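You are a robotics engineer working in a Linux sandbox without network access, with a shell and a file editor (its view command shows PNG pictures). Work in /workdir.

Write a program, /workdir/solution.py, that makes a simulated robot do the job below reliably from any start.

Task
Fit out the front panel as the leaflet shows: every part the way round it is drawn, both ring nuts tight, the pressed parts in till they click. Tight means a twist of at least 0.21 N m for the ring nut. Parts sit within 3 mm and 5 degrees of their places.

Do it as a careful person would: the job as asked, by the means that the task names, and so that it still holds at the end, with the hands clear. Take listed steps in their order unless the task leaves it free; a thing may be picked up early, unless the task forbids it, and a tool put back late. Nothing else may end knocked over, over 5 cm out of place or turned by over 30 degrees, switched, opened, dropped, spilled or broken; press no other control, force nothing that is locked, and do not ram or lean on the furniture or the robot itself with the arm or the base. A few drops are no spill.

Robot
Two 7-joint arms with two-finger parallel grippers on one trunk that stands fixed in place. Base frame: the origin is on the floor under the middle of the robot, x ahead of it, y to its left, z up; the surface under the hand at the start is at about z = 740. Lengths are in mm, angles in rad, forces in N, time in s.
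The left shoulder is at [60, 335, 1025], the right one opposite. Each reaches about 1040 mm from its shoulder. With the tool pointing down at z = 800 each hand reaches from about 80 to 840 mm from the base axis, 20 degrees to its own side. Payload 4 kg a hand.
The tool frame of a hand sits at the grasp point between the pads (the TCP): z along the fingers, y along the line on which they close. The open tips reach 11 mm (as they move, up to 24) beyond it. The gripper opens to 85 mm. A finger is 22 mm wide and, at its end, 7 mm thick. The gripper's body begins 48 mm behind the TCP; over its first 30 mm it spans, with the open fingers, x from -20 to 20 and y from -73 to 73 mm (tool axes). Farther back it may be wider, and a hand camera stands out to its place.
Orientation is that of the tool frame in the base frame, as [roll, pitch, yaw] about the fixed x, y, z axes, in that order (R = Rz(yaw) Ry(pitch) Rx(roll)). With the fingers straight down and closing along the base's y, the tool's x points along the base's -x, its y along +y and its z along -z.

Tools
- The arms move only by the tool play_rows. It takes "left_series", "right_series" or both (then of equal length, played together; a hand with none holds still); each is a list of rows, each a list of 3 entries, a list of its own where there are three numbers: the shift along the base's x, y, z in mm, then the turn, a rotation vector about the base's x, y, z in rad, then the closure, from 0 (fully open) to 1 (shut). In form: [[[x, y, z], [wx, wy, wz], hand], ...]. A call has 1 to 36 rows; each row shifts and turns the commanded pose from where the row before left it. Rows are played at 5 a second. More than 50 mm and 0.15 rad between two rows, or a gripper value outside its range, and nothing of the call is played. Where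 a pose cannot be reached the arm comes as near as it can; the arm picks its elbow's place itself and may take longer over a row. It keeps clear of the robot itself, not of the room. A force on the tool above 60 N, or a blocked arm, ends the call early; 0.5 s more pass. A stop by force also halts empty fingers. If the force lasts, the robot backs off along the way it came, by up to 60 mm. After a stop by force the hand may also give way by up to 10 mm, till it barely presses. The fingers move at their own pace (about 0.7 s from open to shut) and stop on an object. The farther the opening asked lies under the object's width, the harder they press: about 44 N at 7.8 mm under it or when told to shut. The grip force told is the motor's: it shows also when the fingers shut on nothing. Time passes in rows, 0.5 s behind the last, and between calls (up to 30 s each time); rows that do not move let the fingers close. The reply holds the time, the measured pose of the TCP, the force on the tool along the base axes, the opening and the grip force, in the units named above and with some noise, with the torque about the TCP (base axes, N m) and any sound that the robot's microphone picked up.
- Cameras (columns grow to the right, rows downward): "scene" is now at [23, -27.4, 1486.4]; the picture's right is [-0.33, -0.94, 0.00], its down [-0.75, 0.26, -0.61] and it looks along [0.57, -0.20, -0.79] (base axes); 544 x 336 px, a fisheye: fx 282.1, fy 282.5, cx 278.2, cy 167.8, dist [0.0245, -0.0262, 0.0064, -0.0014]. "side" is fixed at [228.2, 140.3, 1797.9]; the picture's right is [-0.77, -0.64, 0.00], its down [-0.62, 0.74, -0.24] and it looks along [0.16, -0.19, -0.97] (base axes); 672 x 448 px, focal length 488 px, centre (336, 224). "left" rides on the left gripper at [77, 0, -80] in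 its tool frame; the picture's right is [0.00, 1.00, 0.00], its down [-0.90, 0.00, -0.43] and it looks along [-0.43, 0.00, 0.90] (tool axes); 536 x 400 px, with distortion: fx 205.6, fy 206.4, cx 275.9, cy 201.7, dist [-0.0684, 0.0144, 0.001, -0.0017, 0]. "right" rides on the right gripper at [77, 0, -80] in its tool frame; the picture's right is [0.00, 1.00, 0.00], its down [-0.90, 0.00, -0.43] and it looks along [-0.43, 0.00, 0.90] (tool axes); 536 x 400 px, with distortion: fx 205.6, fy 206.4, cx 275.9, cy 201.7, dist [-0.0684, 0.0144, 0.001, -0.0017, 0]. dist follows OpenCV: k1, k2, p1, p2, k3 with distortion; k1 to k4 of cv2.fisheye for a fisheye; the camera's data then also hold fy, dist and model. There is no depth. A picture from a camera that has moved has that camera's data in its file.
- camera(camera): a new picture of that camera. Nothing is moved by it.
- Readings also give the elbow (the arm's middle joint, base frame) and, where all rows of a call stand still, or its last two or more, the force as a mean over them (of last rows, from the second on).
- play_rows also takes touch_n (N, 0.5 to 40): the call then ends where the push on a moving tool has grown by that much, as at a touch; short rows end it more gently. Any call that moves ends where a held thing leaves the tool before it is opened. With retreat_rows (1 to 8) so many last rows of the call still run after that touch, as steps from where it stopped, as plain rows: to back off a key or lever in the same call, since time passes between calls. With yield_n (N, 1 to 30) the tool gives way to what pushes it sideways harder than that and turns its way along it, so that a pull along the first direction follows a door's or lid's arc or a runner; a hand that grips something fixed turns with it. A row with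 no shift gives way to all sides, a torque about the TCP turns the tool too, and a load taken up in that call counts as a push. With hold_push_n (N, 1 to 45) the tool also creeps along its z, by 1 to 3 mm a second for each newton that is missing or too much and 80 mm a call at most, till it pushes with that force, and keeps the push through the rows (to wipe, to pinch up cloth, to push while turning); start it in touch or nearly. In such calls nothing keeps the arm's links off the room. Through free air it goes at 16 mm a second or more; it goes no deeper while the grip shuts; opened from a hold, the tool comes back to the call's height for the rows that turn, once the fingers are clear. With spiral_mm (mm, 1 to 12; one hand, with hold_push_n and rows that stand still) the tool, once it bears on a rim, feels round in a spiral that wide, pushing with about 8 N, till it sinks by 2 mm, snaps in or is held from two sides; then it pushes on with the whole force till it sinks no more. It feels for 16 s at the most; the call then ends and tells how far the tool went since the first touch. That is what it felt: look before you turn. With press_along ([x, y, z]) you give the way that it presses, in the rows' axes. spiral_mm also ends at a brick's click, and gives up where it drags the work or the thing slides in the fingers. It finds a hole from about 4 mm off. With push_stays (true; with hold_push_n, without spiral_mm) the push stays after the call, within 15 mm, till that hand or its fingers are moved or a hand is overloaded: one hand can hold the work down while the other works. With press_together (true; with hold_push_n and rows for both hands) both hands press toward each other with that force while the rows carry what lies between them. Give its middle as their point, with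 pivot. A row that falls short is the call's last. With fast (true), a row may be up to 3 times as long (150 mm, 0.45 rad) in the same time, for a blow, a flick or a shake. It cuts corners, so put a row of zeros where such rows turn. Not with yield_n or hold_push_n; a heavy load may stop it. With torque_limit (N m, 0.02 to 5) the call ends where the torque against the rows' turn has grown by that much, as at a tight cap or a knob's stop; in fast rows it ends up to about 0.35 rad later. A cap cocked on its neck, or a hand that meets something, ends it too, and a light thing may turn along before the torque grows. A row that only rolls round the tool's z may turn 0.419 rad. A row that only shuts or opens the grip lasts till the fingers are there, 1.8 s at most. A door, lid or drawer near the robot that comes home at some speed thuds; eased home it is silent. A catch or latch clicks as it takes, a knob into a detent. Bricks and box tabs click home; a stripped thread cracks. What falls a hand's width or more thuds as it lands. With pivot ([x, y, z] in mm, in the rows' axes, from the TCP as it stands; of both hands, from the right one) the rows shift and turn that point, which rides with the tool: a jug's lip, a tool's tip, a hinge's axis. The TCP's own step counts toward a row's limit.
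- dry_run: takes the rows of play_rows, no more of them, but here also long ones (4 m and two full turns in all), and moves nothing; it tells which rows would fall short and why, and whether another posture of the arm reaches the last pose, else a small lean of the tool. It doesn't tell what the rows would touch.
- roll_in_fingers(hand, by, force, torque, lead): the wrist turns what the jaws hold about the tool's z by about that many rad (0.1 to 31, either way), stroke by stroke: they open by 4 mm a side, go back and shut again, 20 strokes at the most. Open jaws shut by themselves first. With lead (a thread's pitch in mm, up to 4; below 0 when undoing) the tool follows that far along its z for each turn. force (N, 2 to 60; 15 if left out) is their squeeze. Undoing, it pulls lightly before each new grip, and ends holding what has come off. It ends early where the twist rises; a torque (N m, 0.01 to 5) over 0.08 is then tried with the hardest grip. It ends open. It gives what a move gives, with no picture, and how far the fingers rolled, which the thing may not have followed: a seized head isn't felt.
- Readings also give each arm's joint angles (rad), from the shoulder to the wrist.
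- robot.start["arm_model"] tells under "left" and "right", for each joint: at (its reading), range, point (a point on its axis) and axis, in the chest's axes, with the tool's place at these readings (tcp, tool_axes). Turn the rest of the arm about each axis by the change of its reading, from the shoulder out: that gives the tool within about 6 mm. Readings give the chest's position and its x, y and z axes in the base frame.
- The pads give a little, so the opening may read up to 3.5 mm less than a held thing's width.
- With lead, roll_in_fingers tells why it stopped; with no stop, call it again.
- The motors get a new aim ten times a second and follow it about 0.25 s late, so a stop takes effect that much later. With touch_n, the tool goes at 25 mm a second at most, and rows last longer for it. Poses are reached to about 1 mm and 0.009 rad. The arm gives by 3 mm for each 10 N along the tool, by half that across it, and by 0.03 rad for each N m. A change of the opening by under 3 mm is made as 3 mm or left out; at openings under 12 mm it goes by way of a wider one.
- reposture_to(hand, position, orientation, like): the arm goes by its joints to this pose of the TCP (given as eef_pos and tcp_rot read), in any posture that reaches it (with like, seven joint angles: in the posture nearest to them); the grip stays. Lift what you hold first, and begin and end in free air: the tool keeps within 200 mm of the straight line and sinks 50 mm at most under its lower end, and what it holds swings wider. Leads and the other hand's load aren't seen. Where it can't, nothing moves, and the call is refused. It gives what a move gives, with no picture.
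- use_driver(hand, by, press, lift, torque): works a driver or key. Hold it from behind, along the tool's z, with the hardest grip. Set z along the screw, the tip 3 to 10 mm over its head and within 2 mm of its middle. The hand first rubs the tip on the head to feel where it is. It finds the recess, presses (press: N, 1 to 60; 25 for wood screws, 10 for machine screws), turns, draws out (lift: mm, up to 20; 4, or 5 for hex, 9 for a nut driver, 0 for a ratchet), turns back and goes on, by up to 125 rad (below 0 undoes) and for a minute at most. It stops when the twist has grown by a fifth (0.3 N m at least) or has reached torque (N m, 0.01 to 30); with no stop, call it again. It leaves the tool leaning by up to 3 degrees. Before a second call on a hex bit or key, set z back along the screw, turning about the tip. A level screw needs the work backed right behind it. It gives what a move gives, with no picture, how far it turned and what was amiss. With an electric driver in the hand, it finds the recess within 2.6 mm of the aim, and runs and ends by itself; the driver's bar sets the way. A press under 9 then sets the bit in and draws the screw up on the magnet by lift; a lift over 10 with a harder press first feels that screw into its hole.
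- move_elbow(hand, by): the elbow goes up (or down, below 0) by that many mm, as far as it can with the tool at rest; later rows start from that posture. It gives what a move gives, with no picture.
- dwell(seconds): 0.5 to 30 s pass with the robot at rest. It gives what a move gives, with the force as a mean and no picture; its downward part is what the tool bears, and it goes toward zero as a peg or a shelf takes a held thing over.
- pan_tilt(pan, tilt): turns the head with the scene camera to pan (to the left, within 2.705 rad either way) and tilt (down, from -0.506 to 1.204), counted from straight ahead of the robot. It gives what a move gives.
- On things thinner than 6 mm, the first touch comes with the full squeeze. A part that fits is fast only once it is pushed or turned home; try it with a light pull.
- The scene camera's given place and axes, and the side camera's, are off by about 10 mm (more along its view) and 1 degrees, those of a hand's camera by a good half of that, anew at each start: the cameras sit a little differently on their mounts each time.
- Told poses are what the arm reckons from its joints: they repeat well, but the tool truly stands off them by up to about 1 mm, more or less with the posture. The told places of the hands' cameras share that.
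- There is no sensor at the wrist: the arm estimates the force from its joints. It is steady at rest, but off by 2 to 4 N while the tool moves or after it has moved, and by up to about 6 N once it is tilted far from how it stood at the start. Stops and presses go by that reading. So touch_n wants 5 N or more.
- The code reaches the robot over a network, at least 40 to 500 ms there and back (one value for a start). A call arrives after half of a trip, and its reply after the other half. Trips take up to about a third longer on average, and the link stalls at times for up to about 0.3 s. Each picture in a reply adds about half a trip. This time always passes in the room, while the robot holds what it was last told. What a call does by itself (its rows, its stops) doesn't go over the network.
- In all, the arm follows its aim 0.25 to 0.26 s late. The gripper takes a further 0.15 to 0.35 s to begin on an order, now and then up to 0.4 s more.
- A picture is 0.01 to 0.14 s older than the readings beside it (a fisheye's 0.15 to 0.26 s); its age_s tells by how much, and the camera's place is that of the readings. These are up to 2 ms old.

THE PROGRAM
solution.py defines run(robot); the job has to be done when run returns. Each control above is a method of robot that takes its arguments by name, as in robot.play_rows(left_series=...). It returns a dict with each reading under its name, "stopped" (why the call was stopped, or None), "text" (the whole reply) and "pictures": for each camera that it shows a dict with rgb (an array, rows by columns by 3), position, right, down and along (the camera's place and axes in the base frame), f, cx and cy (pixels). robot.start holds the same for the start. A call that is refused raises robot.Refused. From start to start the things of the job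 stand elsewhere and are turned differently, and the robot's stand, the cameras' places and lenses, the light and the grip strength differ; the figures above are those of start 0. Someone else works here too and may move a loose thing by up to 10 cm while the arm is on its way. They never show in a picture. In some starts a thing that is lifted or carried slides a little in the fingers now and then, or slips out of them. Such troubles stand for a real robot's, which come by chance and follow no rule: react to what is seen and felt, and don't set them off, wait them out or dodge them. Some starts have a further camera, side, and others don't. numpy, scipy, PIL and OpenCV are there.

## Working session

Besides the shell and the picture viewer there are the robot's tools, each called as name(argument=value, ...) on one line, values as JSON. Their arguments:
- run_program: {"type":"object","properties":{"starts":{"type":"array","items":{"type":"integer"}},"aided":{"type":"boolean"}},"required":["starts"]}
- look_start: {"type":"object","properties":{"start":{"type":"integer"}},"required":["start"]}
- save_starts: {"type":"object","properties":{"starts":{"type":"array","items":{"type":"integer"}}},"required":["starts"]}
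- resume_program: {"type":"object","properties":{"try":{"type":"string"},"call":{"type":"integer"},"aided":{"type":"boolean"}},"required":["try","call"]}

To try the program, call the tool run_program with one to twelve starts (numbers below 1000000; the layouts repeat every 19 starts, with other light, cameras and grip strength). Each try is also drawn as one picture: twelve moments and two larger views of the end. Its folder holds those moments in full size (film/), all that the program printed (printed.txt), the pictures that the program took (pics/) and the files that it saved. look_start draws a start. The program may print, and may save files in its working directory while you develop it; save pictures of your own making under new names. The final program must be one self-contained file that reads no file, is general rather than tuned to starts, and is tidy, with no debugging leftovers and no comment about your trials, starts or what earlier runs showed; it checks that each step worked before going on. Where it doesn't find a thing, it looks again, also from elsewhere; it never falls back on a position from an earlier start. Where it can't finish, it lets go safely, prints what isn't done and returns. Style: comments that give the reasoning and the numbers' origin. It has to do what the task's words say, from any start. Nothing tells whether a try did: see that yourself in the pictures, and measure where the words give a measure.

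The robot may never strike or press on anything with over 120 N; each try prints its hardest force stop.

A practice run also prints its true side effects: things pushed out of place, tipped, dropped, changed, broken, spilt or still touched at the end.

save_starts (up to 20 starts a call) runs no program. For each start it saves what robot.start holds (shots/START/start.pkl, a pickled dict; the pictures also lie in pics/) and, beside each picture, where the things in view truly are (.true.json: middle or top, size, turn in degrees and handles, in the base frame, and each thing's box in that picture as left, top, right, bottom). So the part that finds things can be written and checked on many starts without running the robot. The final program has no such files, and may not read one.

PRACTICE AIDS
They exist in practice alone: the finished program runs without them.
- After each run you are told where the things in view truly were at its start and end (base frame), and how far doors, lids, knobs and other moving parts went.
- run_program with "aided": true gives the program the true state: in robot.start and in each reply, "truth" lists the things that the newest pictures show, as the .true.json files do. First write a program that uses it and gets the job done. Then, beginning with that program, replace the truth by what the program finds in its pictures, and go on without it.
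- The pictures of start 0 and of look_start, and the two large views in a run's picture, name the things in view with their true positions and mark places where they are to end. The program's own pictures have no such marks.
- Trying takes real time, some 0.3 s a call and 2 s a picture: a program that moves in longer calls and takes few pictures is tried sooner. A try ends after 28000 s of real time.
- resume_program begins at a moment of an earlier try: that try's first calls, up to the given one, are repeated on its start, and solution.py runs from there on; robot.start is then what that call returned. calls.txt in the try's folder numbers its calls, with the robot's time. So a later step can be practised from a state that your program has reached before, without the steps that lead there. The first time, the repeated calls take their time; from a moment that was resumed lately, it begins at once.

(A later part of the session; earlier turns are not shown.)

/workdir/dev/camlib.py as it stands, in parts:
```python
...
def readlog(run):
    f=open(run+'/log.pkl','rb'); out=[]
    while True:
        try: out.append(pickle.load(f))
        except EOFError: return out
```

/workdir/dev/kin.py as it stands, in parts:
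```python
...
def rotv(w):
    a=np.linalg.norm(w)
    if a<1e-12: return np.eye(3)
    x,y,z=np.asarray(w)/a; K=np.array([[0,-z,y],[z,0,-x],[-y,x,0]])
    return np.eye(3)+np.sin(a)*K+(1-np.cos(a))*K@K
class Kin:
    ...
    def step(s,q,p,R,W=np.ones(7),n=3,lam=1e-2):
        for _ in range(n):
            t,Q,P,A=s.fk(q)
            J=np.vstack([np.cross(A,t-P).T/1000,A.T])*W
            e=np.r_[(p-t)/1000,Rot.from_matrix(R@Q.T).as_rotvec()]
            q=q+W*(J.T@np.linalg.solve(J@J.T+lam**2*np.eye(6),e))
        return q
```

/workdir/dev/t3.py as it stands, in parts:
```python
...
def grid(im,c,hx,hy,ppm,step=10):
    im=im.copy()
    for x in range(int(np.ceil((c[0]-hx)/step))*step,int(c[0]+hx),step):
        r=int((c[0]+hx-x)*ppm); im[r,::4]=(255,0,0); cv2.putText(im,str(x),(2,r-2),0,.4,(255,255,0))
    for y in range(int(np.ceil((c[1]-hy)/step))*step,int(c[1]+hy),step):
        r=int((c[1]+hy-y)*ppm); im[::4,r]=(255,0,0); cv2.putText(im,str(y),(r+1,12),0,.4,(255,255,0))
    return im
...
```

View /workdir/v/a.png

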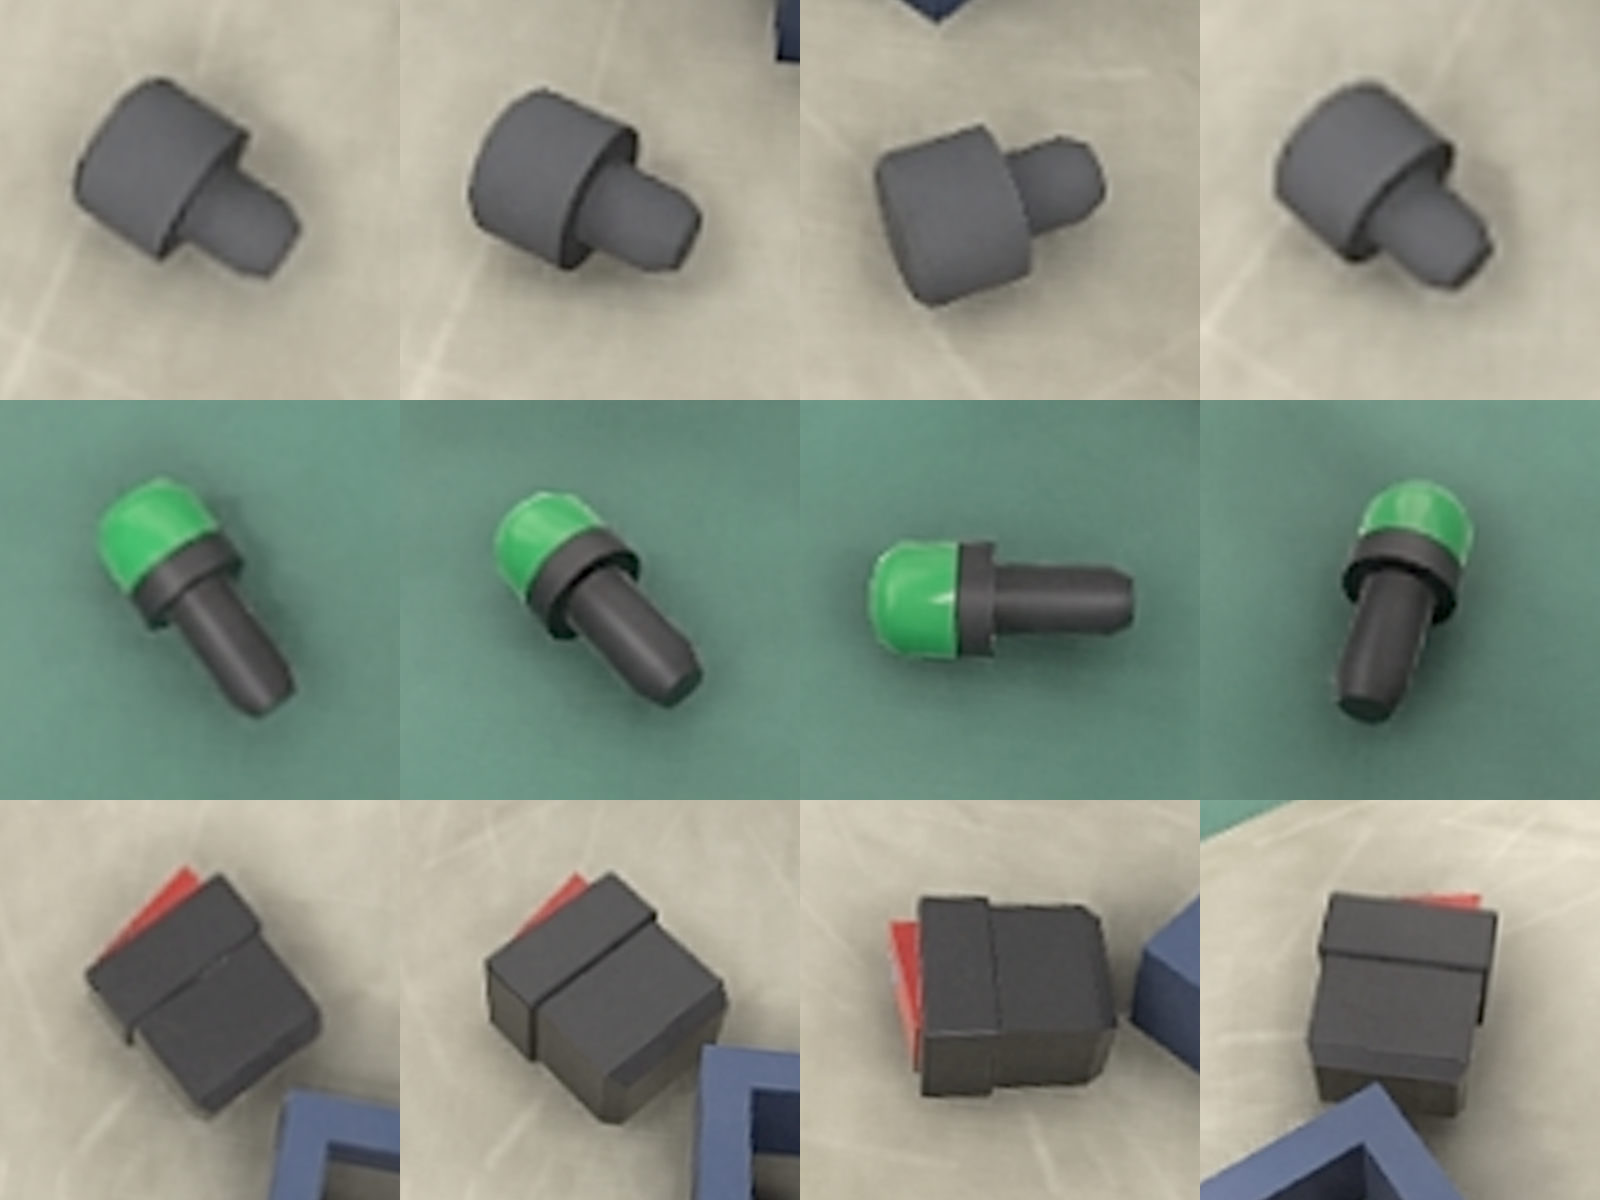

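View /workdir/v/b.png

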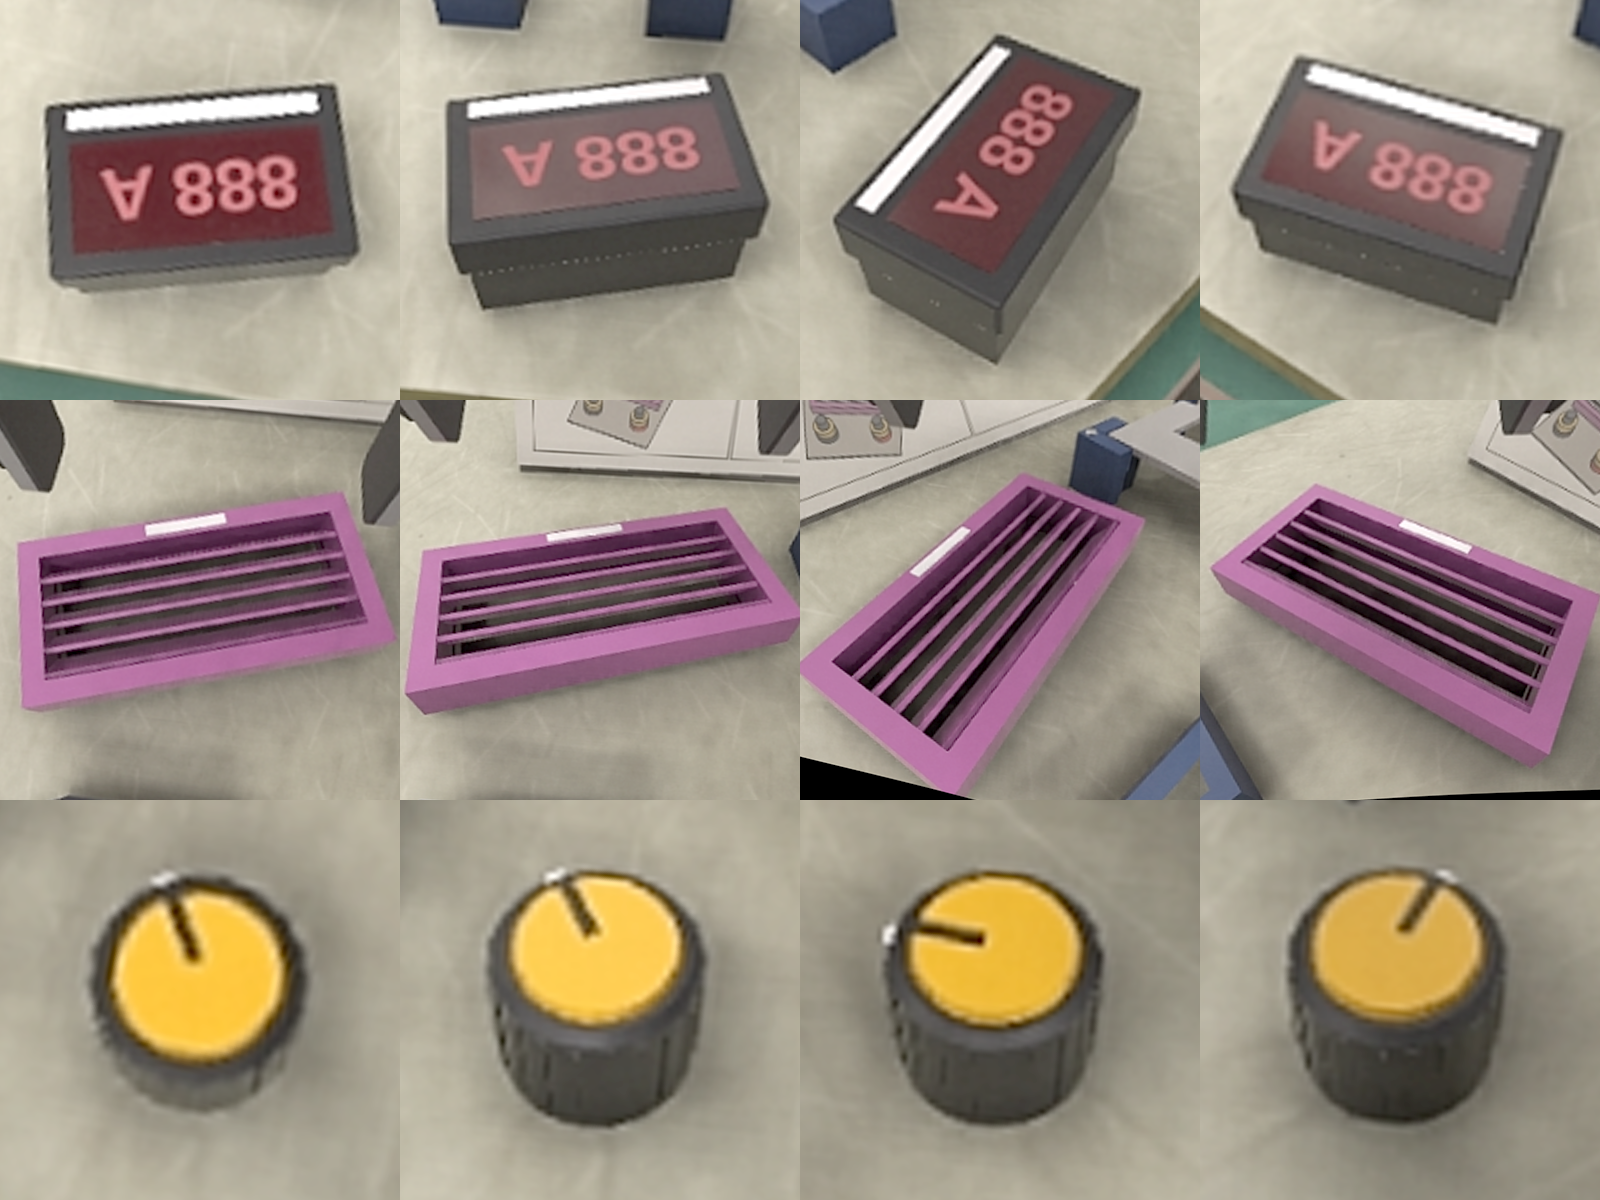

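View /workdir/v/c.png

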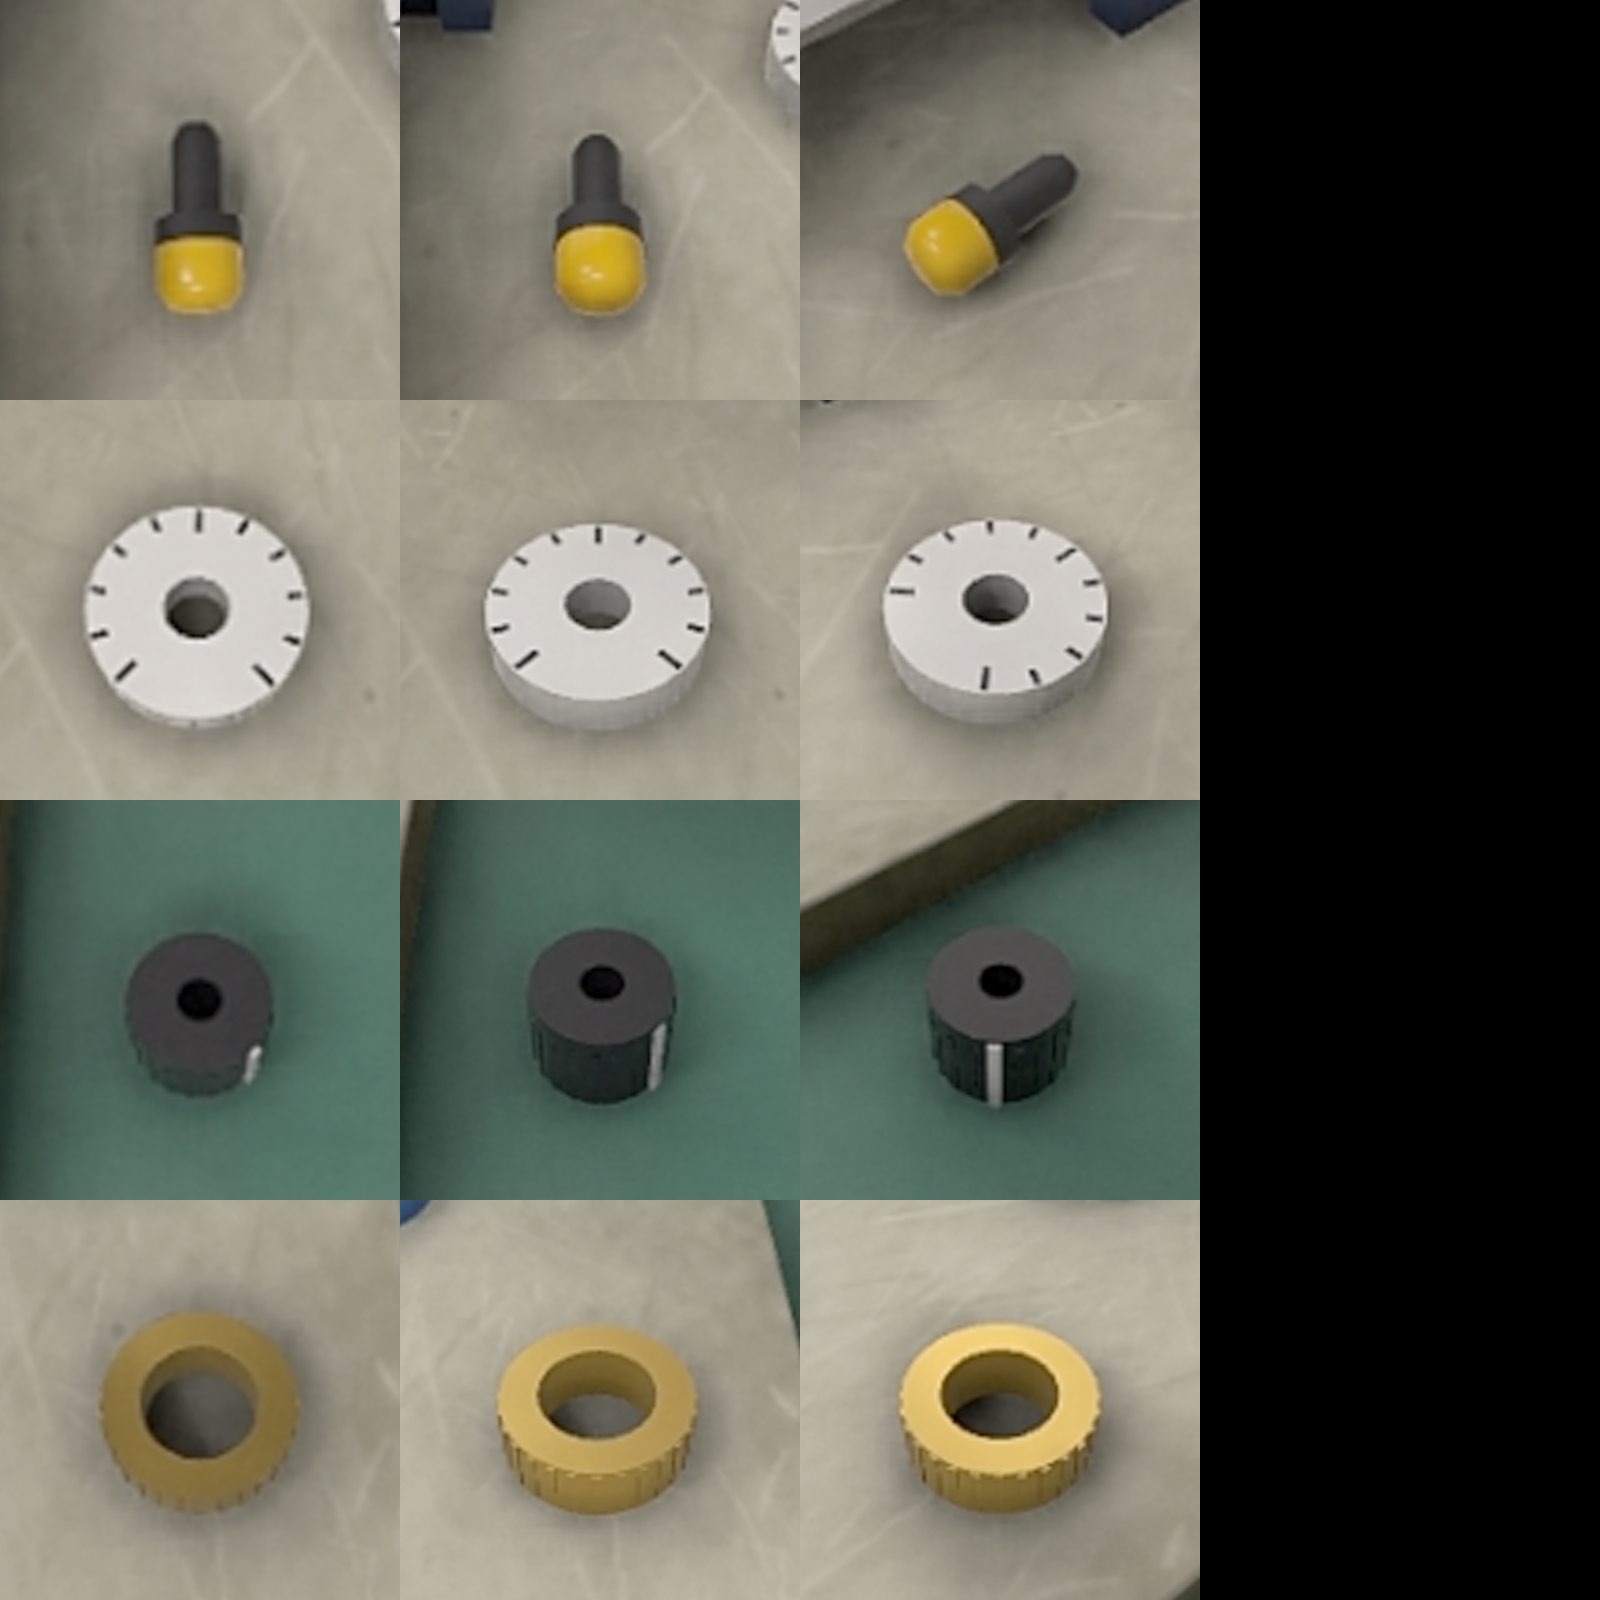

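```bash
cd /workdir; rm v/*.png; sed -i 's/r=int((c\[0\]+hx-x)\*ppm)/r=min(int((c[0]+hx-x)*ppm),im.shape[0]-1)/; s/r=int((c\[1\]+hy-y)\*ppm)/r=min(int((c[1]+hy-y)*ppm),im.shape[1]-1)/' dev/t3.py; python3 dev/t3.py
```

```text
runs/004_start0/cal_18.pkl [-71. 133. 934.]
runs/004_start0/cal_19.pkl [-71. 253. 933.]
runs/004_start0/cal_02.pkl [-121.   -7.  933.]
runs/004_start0/cal_14.pkl [  8.  -6. 965.]
```

View /workdir/v/a.png

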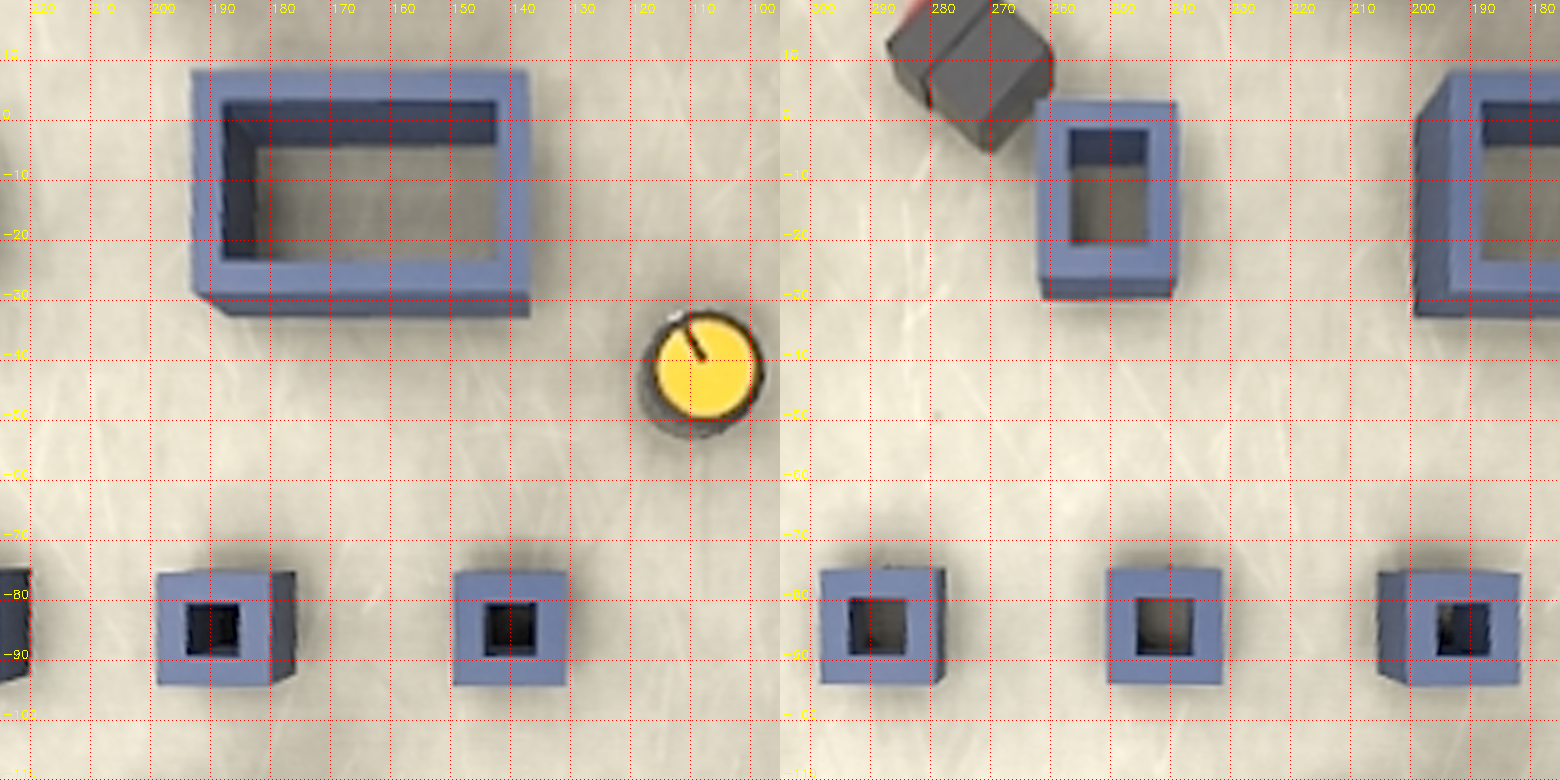

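View /workdir/v/b.png

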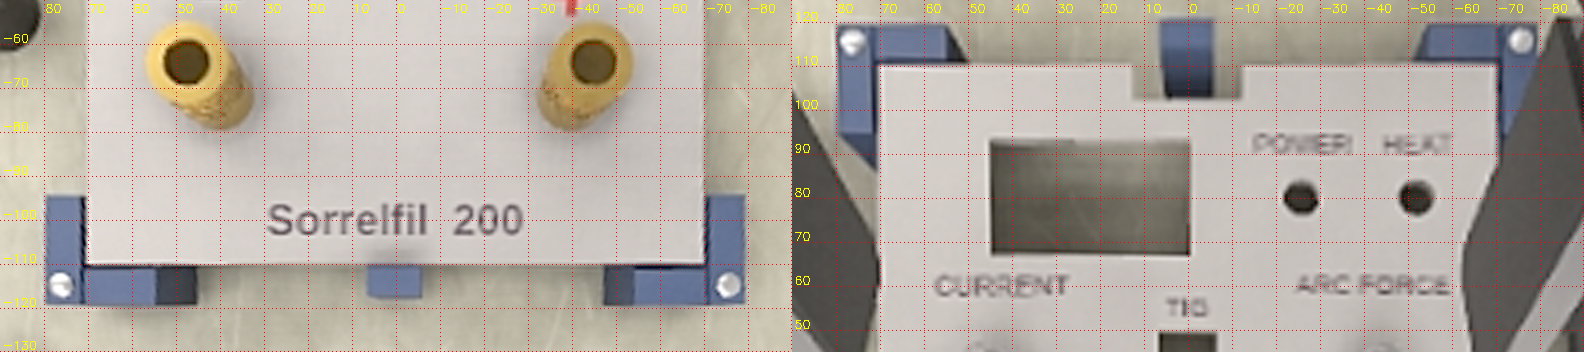

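View /workdir/v/c.png

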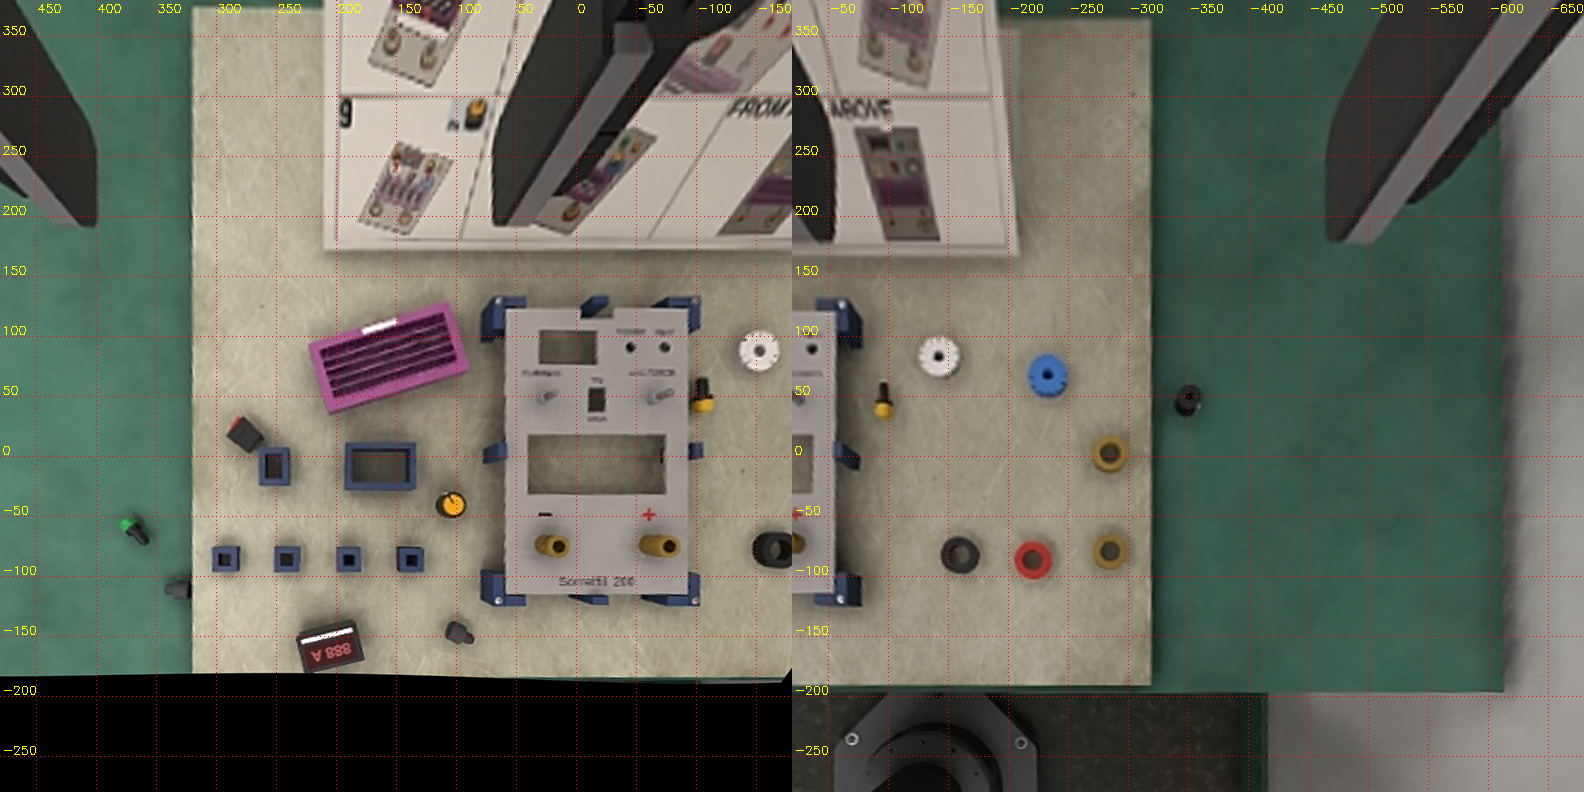

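```bash
cd /workdir; cat > dev/t4.py <<'E'
import sys; sys.path.insert(0,'dev')
from camlib import *; from kin import *
np.set_printoptions(suppress=True,precision=2,linewidth=170)
L=readlog('runs/005_start0'); st=L[0][2]; K={h:Kin(st,h) for h in('left','right')}
last=dict(st); errs=[]
for name,k,rep in L[1:]:
    if name=='play_rows':
        h=[a for a in k if a.endswith('series')][0][:-7]
        q0=np.array(last[h+'_joint angles']); q1=np.array(rep[h+'_joint angles'])
        p,R,_,_=K[h].fk(q0); q=q0.copy(); errs.append(np.linalg.norm(p-last[h+'_eef_pos']))
        for d,w,g in k[h+'_series']:
            for i in range(3):
                p=p+np.array(d)/3; R=rotv(np.array(w)/3)@R; q=K[h].step(q,p,R,n=2)
        if abs(q1-q0).max()>.6: print(h,len(k[h+'_series']),'dt %.1f'%(rep['t']-last['t']),'q0',q0,'q1',q1,'err',q-q1)
    last.update(rep)
print(np.max(errs),np.mean(errs))
E
python3 dev/t4.py | head -48
```

```text
left 4 dt 1.8 q0 [ 0.23  0.59 -0.75  1.75  0.47  0.99  1.98] q1 [ 0.8   0.38 -0.28  2.11  1.    0.64  1.28] err [-0.12  0.02 -0.16 -0.01  0.07  0.06 -0.06]
left 7 dt 2.1 q0 [ 0.81  0.38 -0.27  2.11  0.99  0.64  1.28] q1 [ 0.18  0.38 -0.71  2.23  1.12  0.22  2.19] err [ 0.03 -0.01  0.04 -0.01 -0.12 -0.02  0.12]
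left 2 dt 2.3 q0 [ 0.18  0.38 -0.71  2.23  1.12  0.22  2.19] q1 [ 1.06  0.54  0.43  2.33  0.99 -0.36  2.27] err [ 0.04  0.01  0.05  0.01  0.01 -0.03 -0.02]
left 3 dt 3.0 q0 [ 1.06  0.54  0.43  2.33  0.99 -0.36  2.27] q1 [ 1.07  0.3   0.41  2.25  2.08 -0.24  1.19] err [-0.05 -0.   -0.06 -0.    0.04  0.02 -0.03]
left 13 dt 5.0 q0 [ 1.07  0.3   0.41  2.25  2.08 -0.24  1.19] q1 [ 1.91  0.63  1.22  2.12  2.77 -0.5  -0.7 ] err [-0.06  0.51  0.41 -0.29 -0.35 -0.71 -0.3 ]
left 5 dt 1.8 q0 [ 1.85  0.64  1.13  2.08  2.93 -0.55 -1.01] q1 [ 1.1   0.41  0.78  2.01  2.76 -0.87 -0.12] err [-0.03 -0.01 -0.05  0.    0.03  0.01 -0.03]
left 4 dt 1.7 q0 [ 1.12  0.39  0.79  2.    2.78 -0.89 -0.13] q1 [ 1.82  0.38  1.27  2.4   2.83 -0.22 -0.35] err [-0.05 -0.05 -0.09 -0.    0.27  0.01 -0.28]
left 2 dt 1.4 q0 [ 1.82  0.38  1.27  2.4   2.83 -0.22 -0.35] q1 [ 1.28  0.51  0.61  2.49  2.69  0.15 -0.33] err [-0.    0.    0.    0.    0.03  0.   -0.03]
left 2 dt 1.9 q0 [ 1.28  0.51  0.61  2.49  2.69  0.15 -0.33] q1 [ 1.85  0.41  1.35  2.4   2.61 -0.25 -0.11] err [-0.02 -0.02 -0.05 -0.    0.15  0.02 -0.16]
left 7 dt 2.7 q0 [ 1.85  0.41  1.35  2.4   2.61 -0.25 -0.11] q1 [ 0.23  0.17 -0.22  2.41  2.09 -0.2   1.46] err [-0.19  0.02 -0.22 -0.01  0.19  0.03 -0.18]
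left 3 dt 2.2 q0 [ 0.23  0.17 -0.22  2.41  2.09 -0.2   1.46] q1 [-0.31  0.74 -1.06  2.5   2.15  0.5   1.49] err [ 0.81 -0.29  1.16  0.03 -1.37 -0.89  1.33]
left 3 dt 2.8 q0 [-0.31  0.74 -1.06  2.5   2.15  0.5   1.49] q1 [ 0.18  0.17 -0.27  2.4   2.19 -0.21  1.37] err [ 0.17 -0.01  0.19  0.   -0.08 -0.03  0.08]
left 13 dt 3.2 q0 [ 0.18  0.17 -0.27  2.4   2.19 -0.21  1.37] q1 [ 1.97  0.63  1.52  2.34  2.56 -0.47 -0.39] err [-0.13  0.32  0.1  -0.22 -0.03 -0.47 -0.47]
left 6 dt 2.2 q0 [ 1.81  0.65  1.25  2.3   2.8  -0.44 -0.92] q1 [ 0.48  0.51  0.61  1.9   2.76 -0.85  0.33] err [-0.01 -0.01 -0.02  0.01  0.01  0.01 -0.01]
left 4 dt 2.2 q0 [ 0.48  0.48  0.61  1.89  2.79 -0.87  0.31] q1 [0.13 0.27 0.07 2.38 2.42 0.01 0.66] err [ 0.01 -0.    0.02 -0.    0.02 -0.   -0.01]
left 7 dt 2.2 q0 [0.17 0.27 0.11 2.38 2.36 0.01 0.72] q1 [-0.74  0.45 -0.67  2.21  2.68 -0.35  1.47] err [-0.08  0.03 -0.12 -0.    0.17  0.02 -0.17]
left 13 dt 3.6 q0 [-0.72  0.44 -0.63  2.21  2.59 -0.37  1.57] q1 [0.36 0.37 0.03 2.2  0.9  0.59 1.15] err [ 0.08  0.    0.09  0.   -0.03 -0.02  0.03]
left 8 dt 2.4 q0 [0.34 0.34 0.01 2.18 0.87 0.63 1.19] q1 [-0.18  0.72 -0.71  1.52  0.51  1.09  2.5 ] err [ 0.09 -0.05  0.18  0.   -0.14 -0.04  0.11]
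left 4 dt 1.6 q0 [-0.19  0.71 -0.73  1.52  0.5   1.11  2.5 ] q1 [ 0.07  0.41 -0.33  2.05  0.94  0.36  1.96] err [-0.06  0.01 -0.08  0.    0.06  0.03 -0.05]
left 2 dt 2.1 q0 [ 0.07  0.41 -0.33  2.05  0.94  0.36  1.96] q1 [ 0.72  0.61  0.55  2.15  1.34 -0.15  1.44] err [-0.06 -0.02 -0.09 -0.   -0.03  0.06  0.04]
left 2 dt 2.5 q0 [ 0.72  0.61  0.55  2.15  1.34 -0.15  1.44] q1 [ 0.09  0.41 -0.3   2.05  0.93  0.36  1.97] err [ 0.91  0.1   1.25  0.03  1.27 -0.73 -1.38]
left 7 dt 2.3 q0 [ 0.09  0.41 -0.3   2.05  0.93  0.36  1.97] q1 [-0.71  0.83 -1.27  1.95  0.96  0.59  3.06] err [ 0.04 -0.08  0.11  0.01 -0.15 -0.08  0.12]
left 13 dt 3.4 q0 [-0.73  0.91 -1.36  1.96  1.09  0.68  2.94] q1 [ 0.33  0.53 -0.23  1.81  0.81  0.91  1.18] err [-0.29  0.09 -0.45 -0.01  0.23  0.19 -0.18]
left 8 dt 3.1 q0 [ 0.33  0.54 -0.23  1.82  0.82  0.89  1.16] q1 [ 0.09  0.87 -0.68  1.18  0.53  1.26  2.4 ] err [ 0.  0.  0. -0.  0. -0. -0.]
left 4 dt 1.6 q0 [ 0.09  0.86 -0.69  1.16  0.52  1.28  2.4 ] q1 [ 0.27  0.58 -0.39  1.76  0.93  0.59  1.86] err [-0.02  0.01 -0.04 -0.01  0.03  0.02 -0.02]
left 7 dt 2.2 q0 [ 0.28  0.58 -0.39  1.75  0.94  0.6   1.84] q1 [-0.3   0.82 -1.06  1.73  0.89  0.59  2.96] err [ 0.01 -0.02  0.04  0.   -0.05 -0.02  0.03]
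left 13 dt 3.4 q0 [-0.33  0.84 -1.11  1.73  0.96  0.63  2.91] q1 [ 0.44  0.74 -0.35  1.43  0.81  1.18  1.14] err [-0.01 -0.   -0.01 -0.    0.    0.01 -0.  ]
left 8 dt 2.3 q0 [ 0.43  0.73 -0.35  1.44  0.81  1.17  1.15] q1 [ 0.14  0.76 -0.8   1.45  0.57  1.17  2.12] err [-0.    0.   -0.01 -0.01  0.    0.01 -0.  ]
left 7 dt 2.3 q0 [ 0.43  0.48 -0.49  1.9   1.01  0.71  1.54] q1 [-0.14  0.61 -0.99  1.96  0.94  0.46  2.63] err [ 0.   -0.01  0.    0.   -0.    0.   -0.  ]
left 13 dt 3.4 q0 [-0.14  0.61 -1.    1.95  0.94  0.48  2.63] q1 [ 0.74  0.61 -0.17  1.59  0.65  1.15  1.02] err [-0.1   0.02 -0.16 -0.01  0.08  0.06 -0.06]
left 8 dt 2.8 q0 [ 0.77  0.74 -0.13  1.66  0.72  0.99  0.9 ] q1 [ 0.1   0.48 -0.65  1.67  0.32  1.1   2.3 ] err [-0.01  0.01 -0.02  0.    0.02  0.   -0.02]
right 12 dt 3.1 q0 [-1.25  0.53 -1.67  1.57  0.53  1.62  2.73] q1 [-0.35  1.46 -2.65  1.71  1.19  2.05  3.06] err [-0.47 -0.44  0.65 -0.02 -0.49 -0.68  0.54]
left 12 dt 3.5 q0 [ 0.35  0.61 -0.63  1.46  0.37  1.19  2.11] q1 [ 0.57  0.54 -0.25  1.46  0.14  1.16  0.73] err [ 0.01 -0.    0.01  0.01 -0.   -0.01  0.  ]
left 11 dt 3.5 q0 [ 0.57  0.54 -0.25  1.47  0.14  1.16  0.73] q1 [ 0.78  0.52  0.09  1.48 -0.05  1.15 -0.54] err [ 0.01 -0.    0.01  0.01 -0.   -0.    0.  ]
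right 12 dt 3.5 q0 [-0.35  1.47 -2.65  1.72  1.19  2.04  3.06] q1 [-0.63  1.   -1.87  1.74  0.95  1.72  1.89] err [ 0.13  0.23 -0.24  0.    0.14  0.28 -0.2 ]
left 11 dt 2.9 q0 [ 0.78  0.52  0.08  1.48 -0.05  1.15 -0.54] q1 [-0.26  0.15 -0.38  1.87  0.05  1.13  1.5 ] err [ 0.31 -0.01  0.35  0.01 -0.05  0.    0.05]
right 9 dt 2.9 q0 [-0.08  1.19 -1.49  1.67  1.2   1.46  1.58] q1 [-0.07  1.25 -1.67  1.46  1.26  1.69  2.92] err [ 0.    0.   -0.    0.    0.01  0.01 -0.01]
right 9 dt 2.6 q0 [-0.03  1.38 -1.86  1.46  1.41  1.88  2.87] q1 [-0.24  1.25 -1.64  1.32  1.28  1.71  2.04] err [ 0.02  0.1  -0.16 -0.    0.12  0.12 -0.03]
right 7 dt 2.3 q0 [-0.35  1.15 -1.61  1.86  1.66  1.46  1.6 ] q1 [-0.54  1.34 -1.8   1.82  1.5   1.27  2.7 ] err [ 0. -0.  0. -0. -0.  0.  0.]
right 8 dt 2.4 q0 [-0.54  1.38 -1.75  1.84  1.55  1.24  2.68] q1 [-0.3   1.25 -1.54  1.23  1.25  1.65  2.2 ] err [-0.    0.   -0.01  0.    0.01  0.   -0.  ]
right 7 dt 2.3 q0 [-0.46  1.15 -1.53  1.82  1.67  1.33  1.72] q1 [-0.62  1.33 -1.71  1.73  1.43  1.18  2.9 ] err [ 0.    0.01 -0.01  0.    0.01  0.01 -0.01]
right 7 dt 2.2 q0 [-0.71  1.08 -1.51  1.93  1.62  1.17  1.84] q1 [-0.84  1.33 -1.72  1.78  1.35  1.16  3.06] err [-0.   -0.01  0.01 -0.01 -0.02 -0.01  0.01]
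right 7 dt 4.2 q0 [-0.92  1.05 -1.19  2.03  1.77  0.8   1.89] q1 [-0.38  0.57  0.    1.76  2.44 -0.79  1.79] err [-0.72  0.65 -1.57 -0.03 -1.35  1.82  1.67]
right 8 dt 2.3 q0 [-0.38  0.59  0.01  1.77  2.42 -0.77  1.81] q1 [ 0.4   0.63  0.68  1.67  2.68 -0.99  0.43] err [-0.07 -0.02 -0.11 -0.01  0.08  0.01 -0.06]
right 4 dt 1.7 q0 [ 0.4   0.62  0.69  1.65  2.69 -1.03  0.43] q1 [ 0.27  0.37  0.41  2.17  2.15 -0.22  1.02] err [-0.08 -0.01 -0.1  -0.    0.1   0.04 -0.11]
right 2 dt 2.3 q0 [ 0.27  0.37  0.41  2.17  2.15 -0.22  1.02] q1 [-0.44  0.65 -0.53  2.22  2.15  0.33  1.11] err [-0.01  0.   -0.01 -0.   -0.02  0.01  0.02]
right 3 dt 3.2 q0 [-0.44  0.65 -0.53  2.22  2.15  0.33  1.11] q1 [ 0.29  0.38  0.44  2.18  2.07 -0.23  1.09] err [ 0.02 -0.    0.02 -0.   -0.   -0.01  0.  ]
right 7 dt 2.1 q0 [ 0.29  0.38  0.44  2.18  2.07 -0.23  1.09] q1 [-0.16  0.45  0.15  2.    2.25 -0.7   1.89] err [ 0.03  0.01  0.04 -0.   -0.02 -0.02  0.02]Exception ignored on flushing sys.stdout:
BrokenPipeError: [Errno 32] Broken pipe
```

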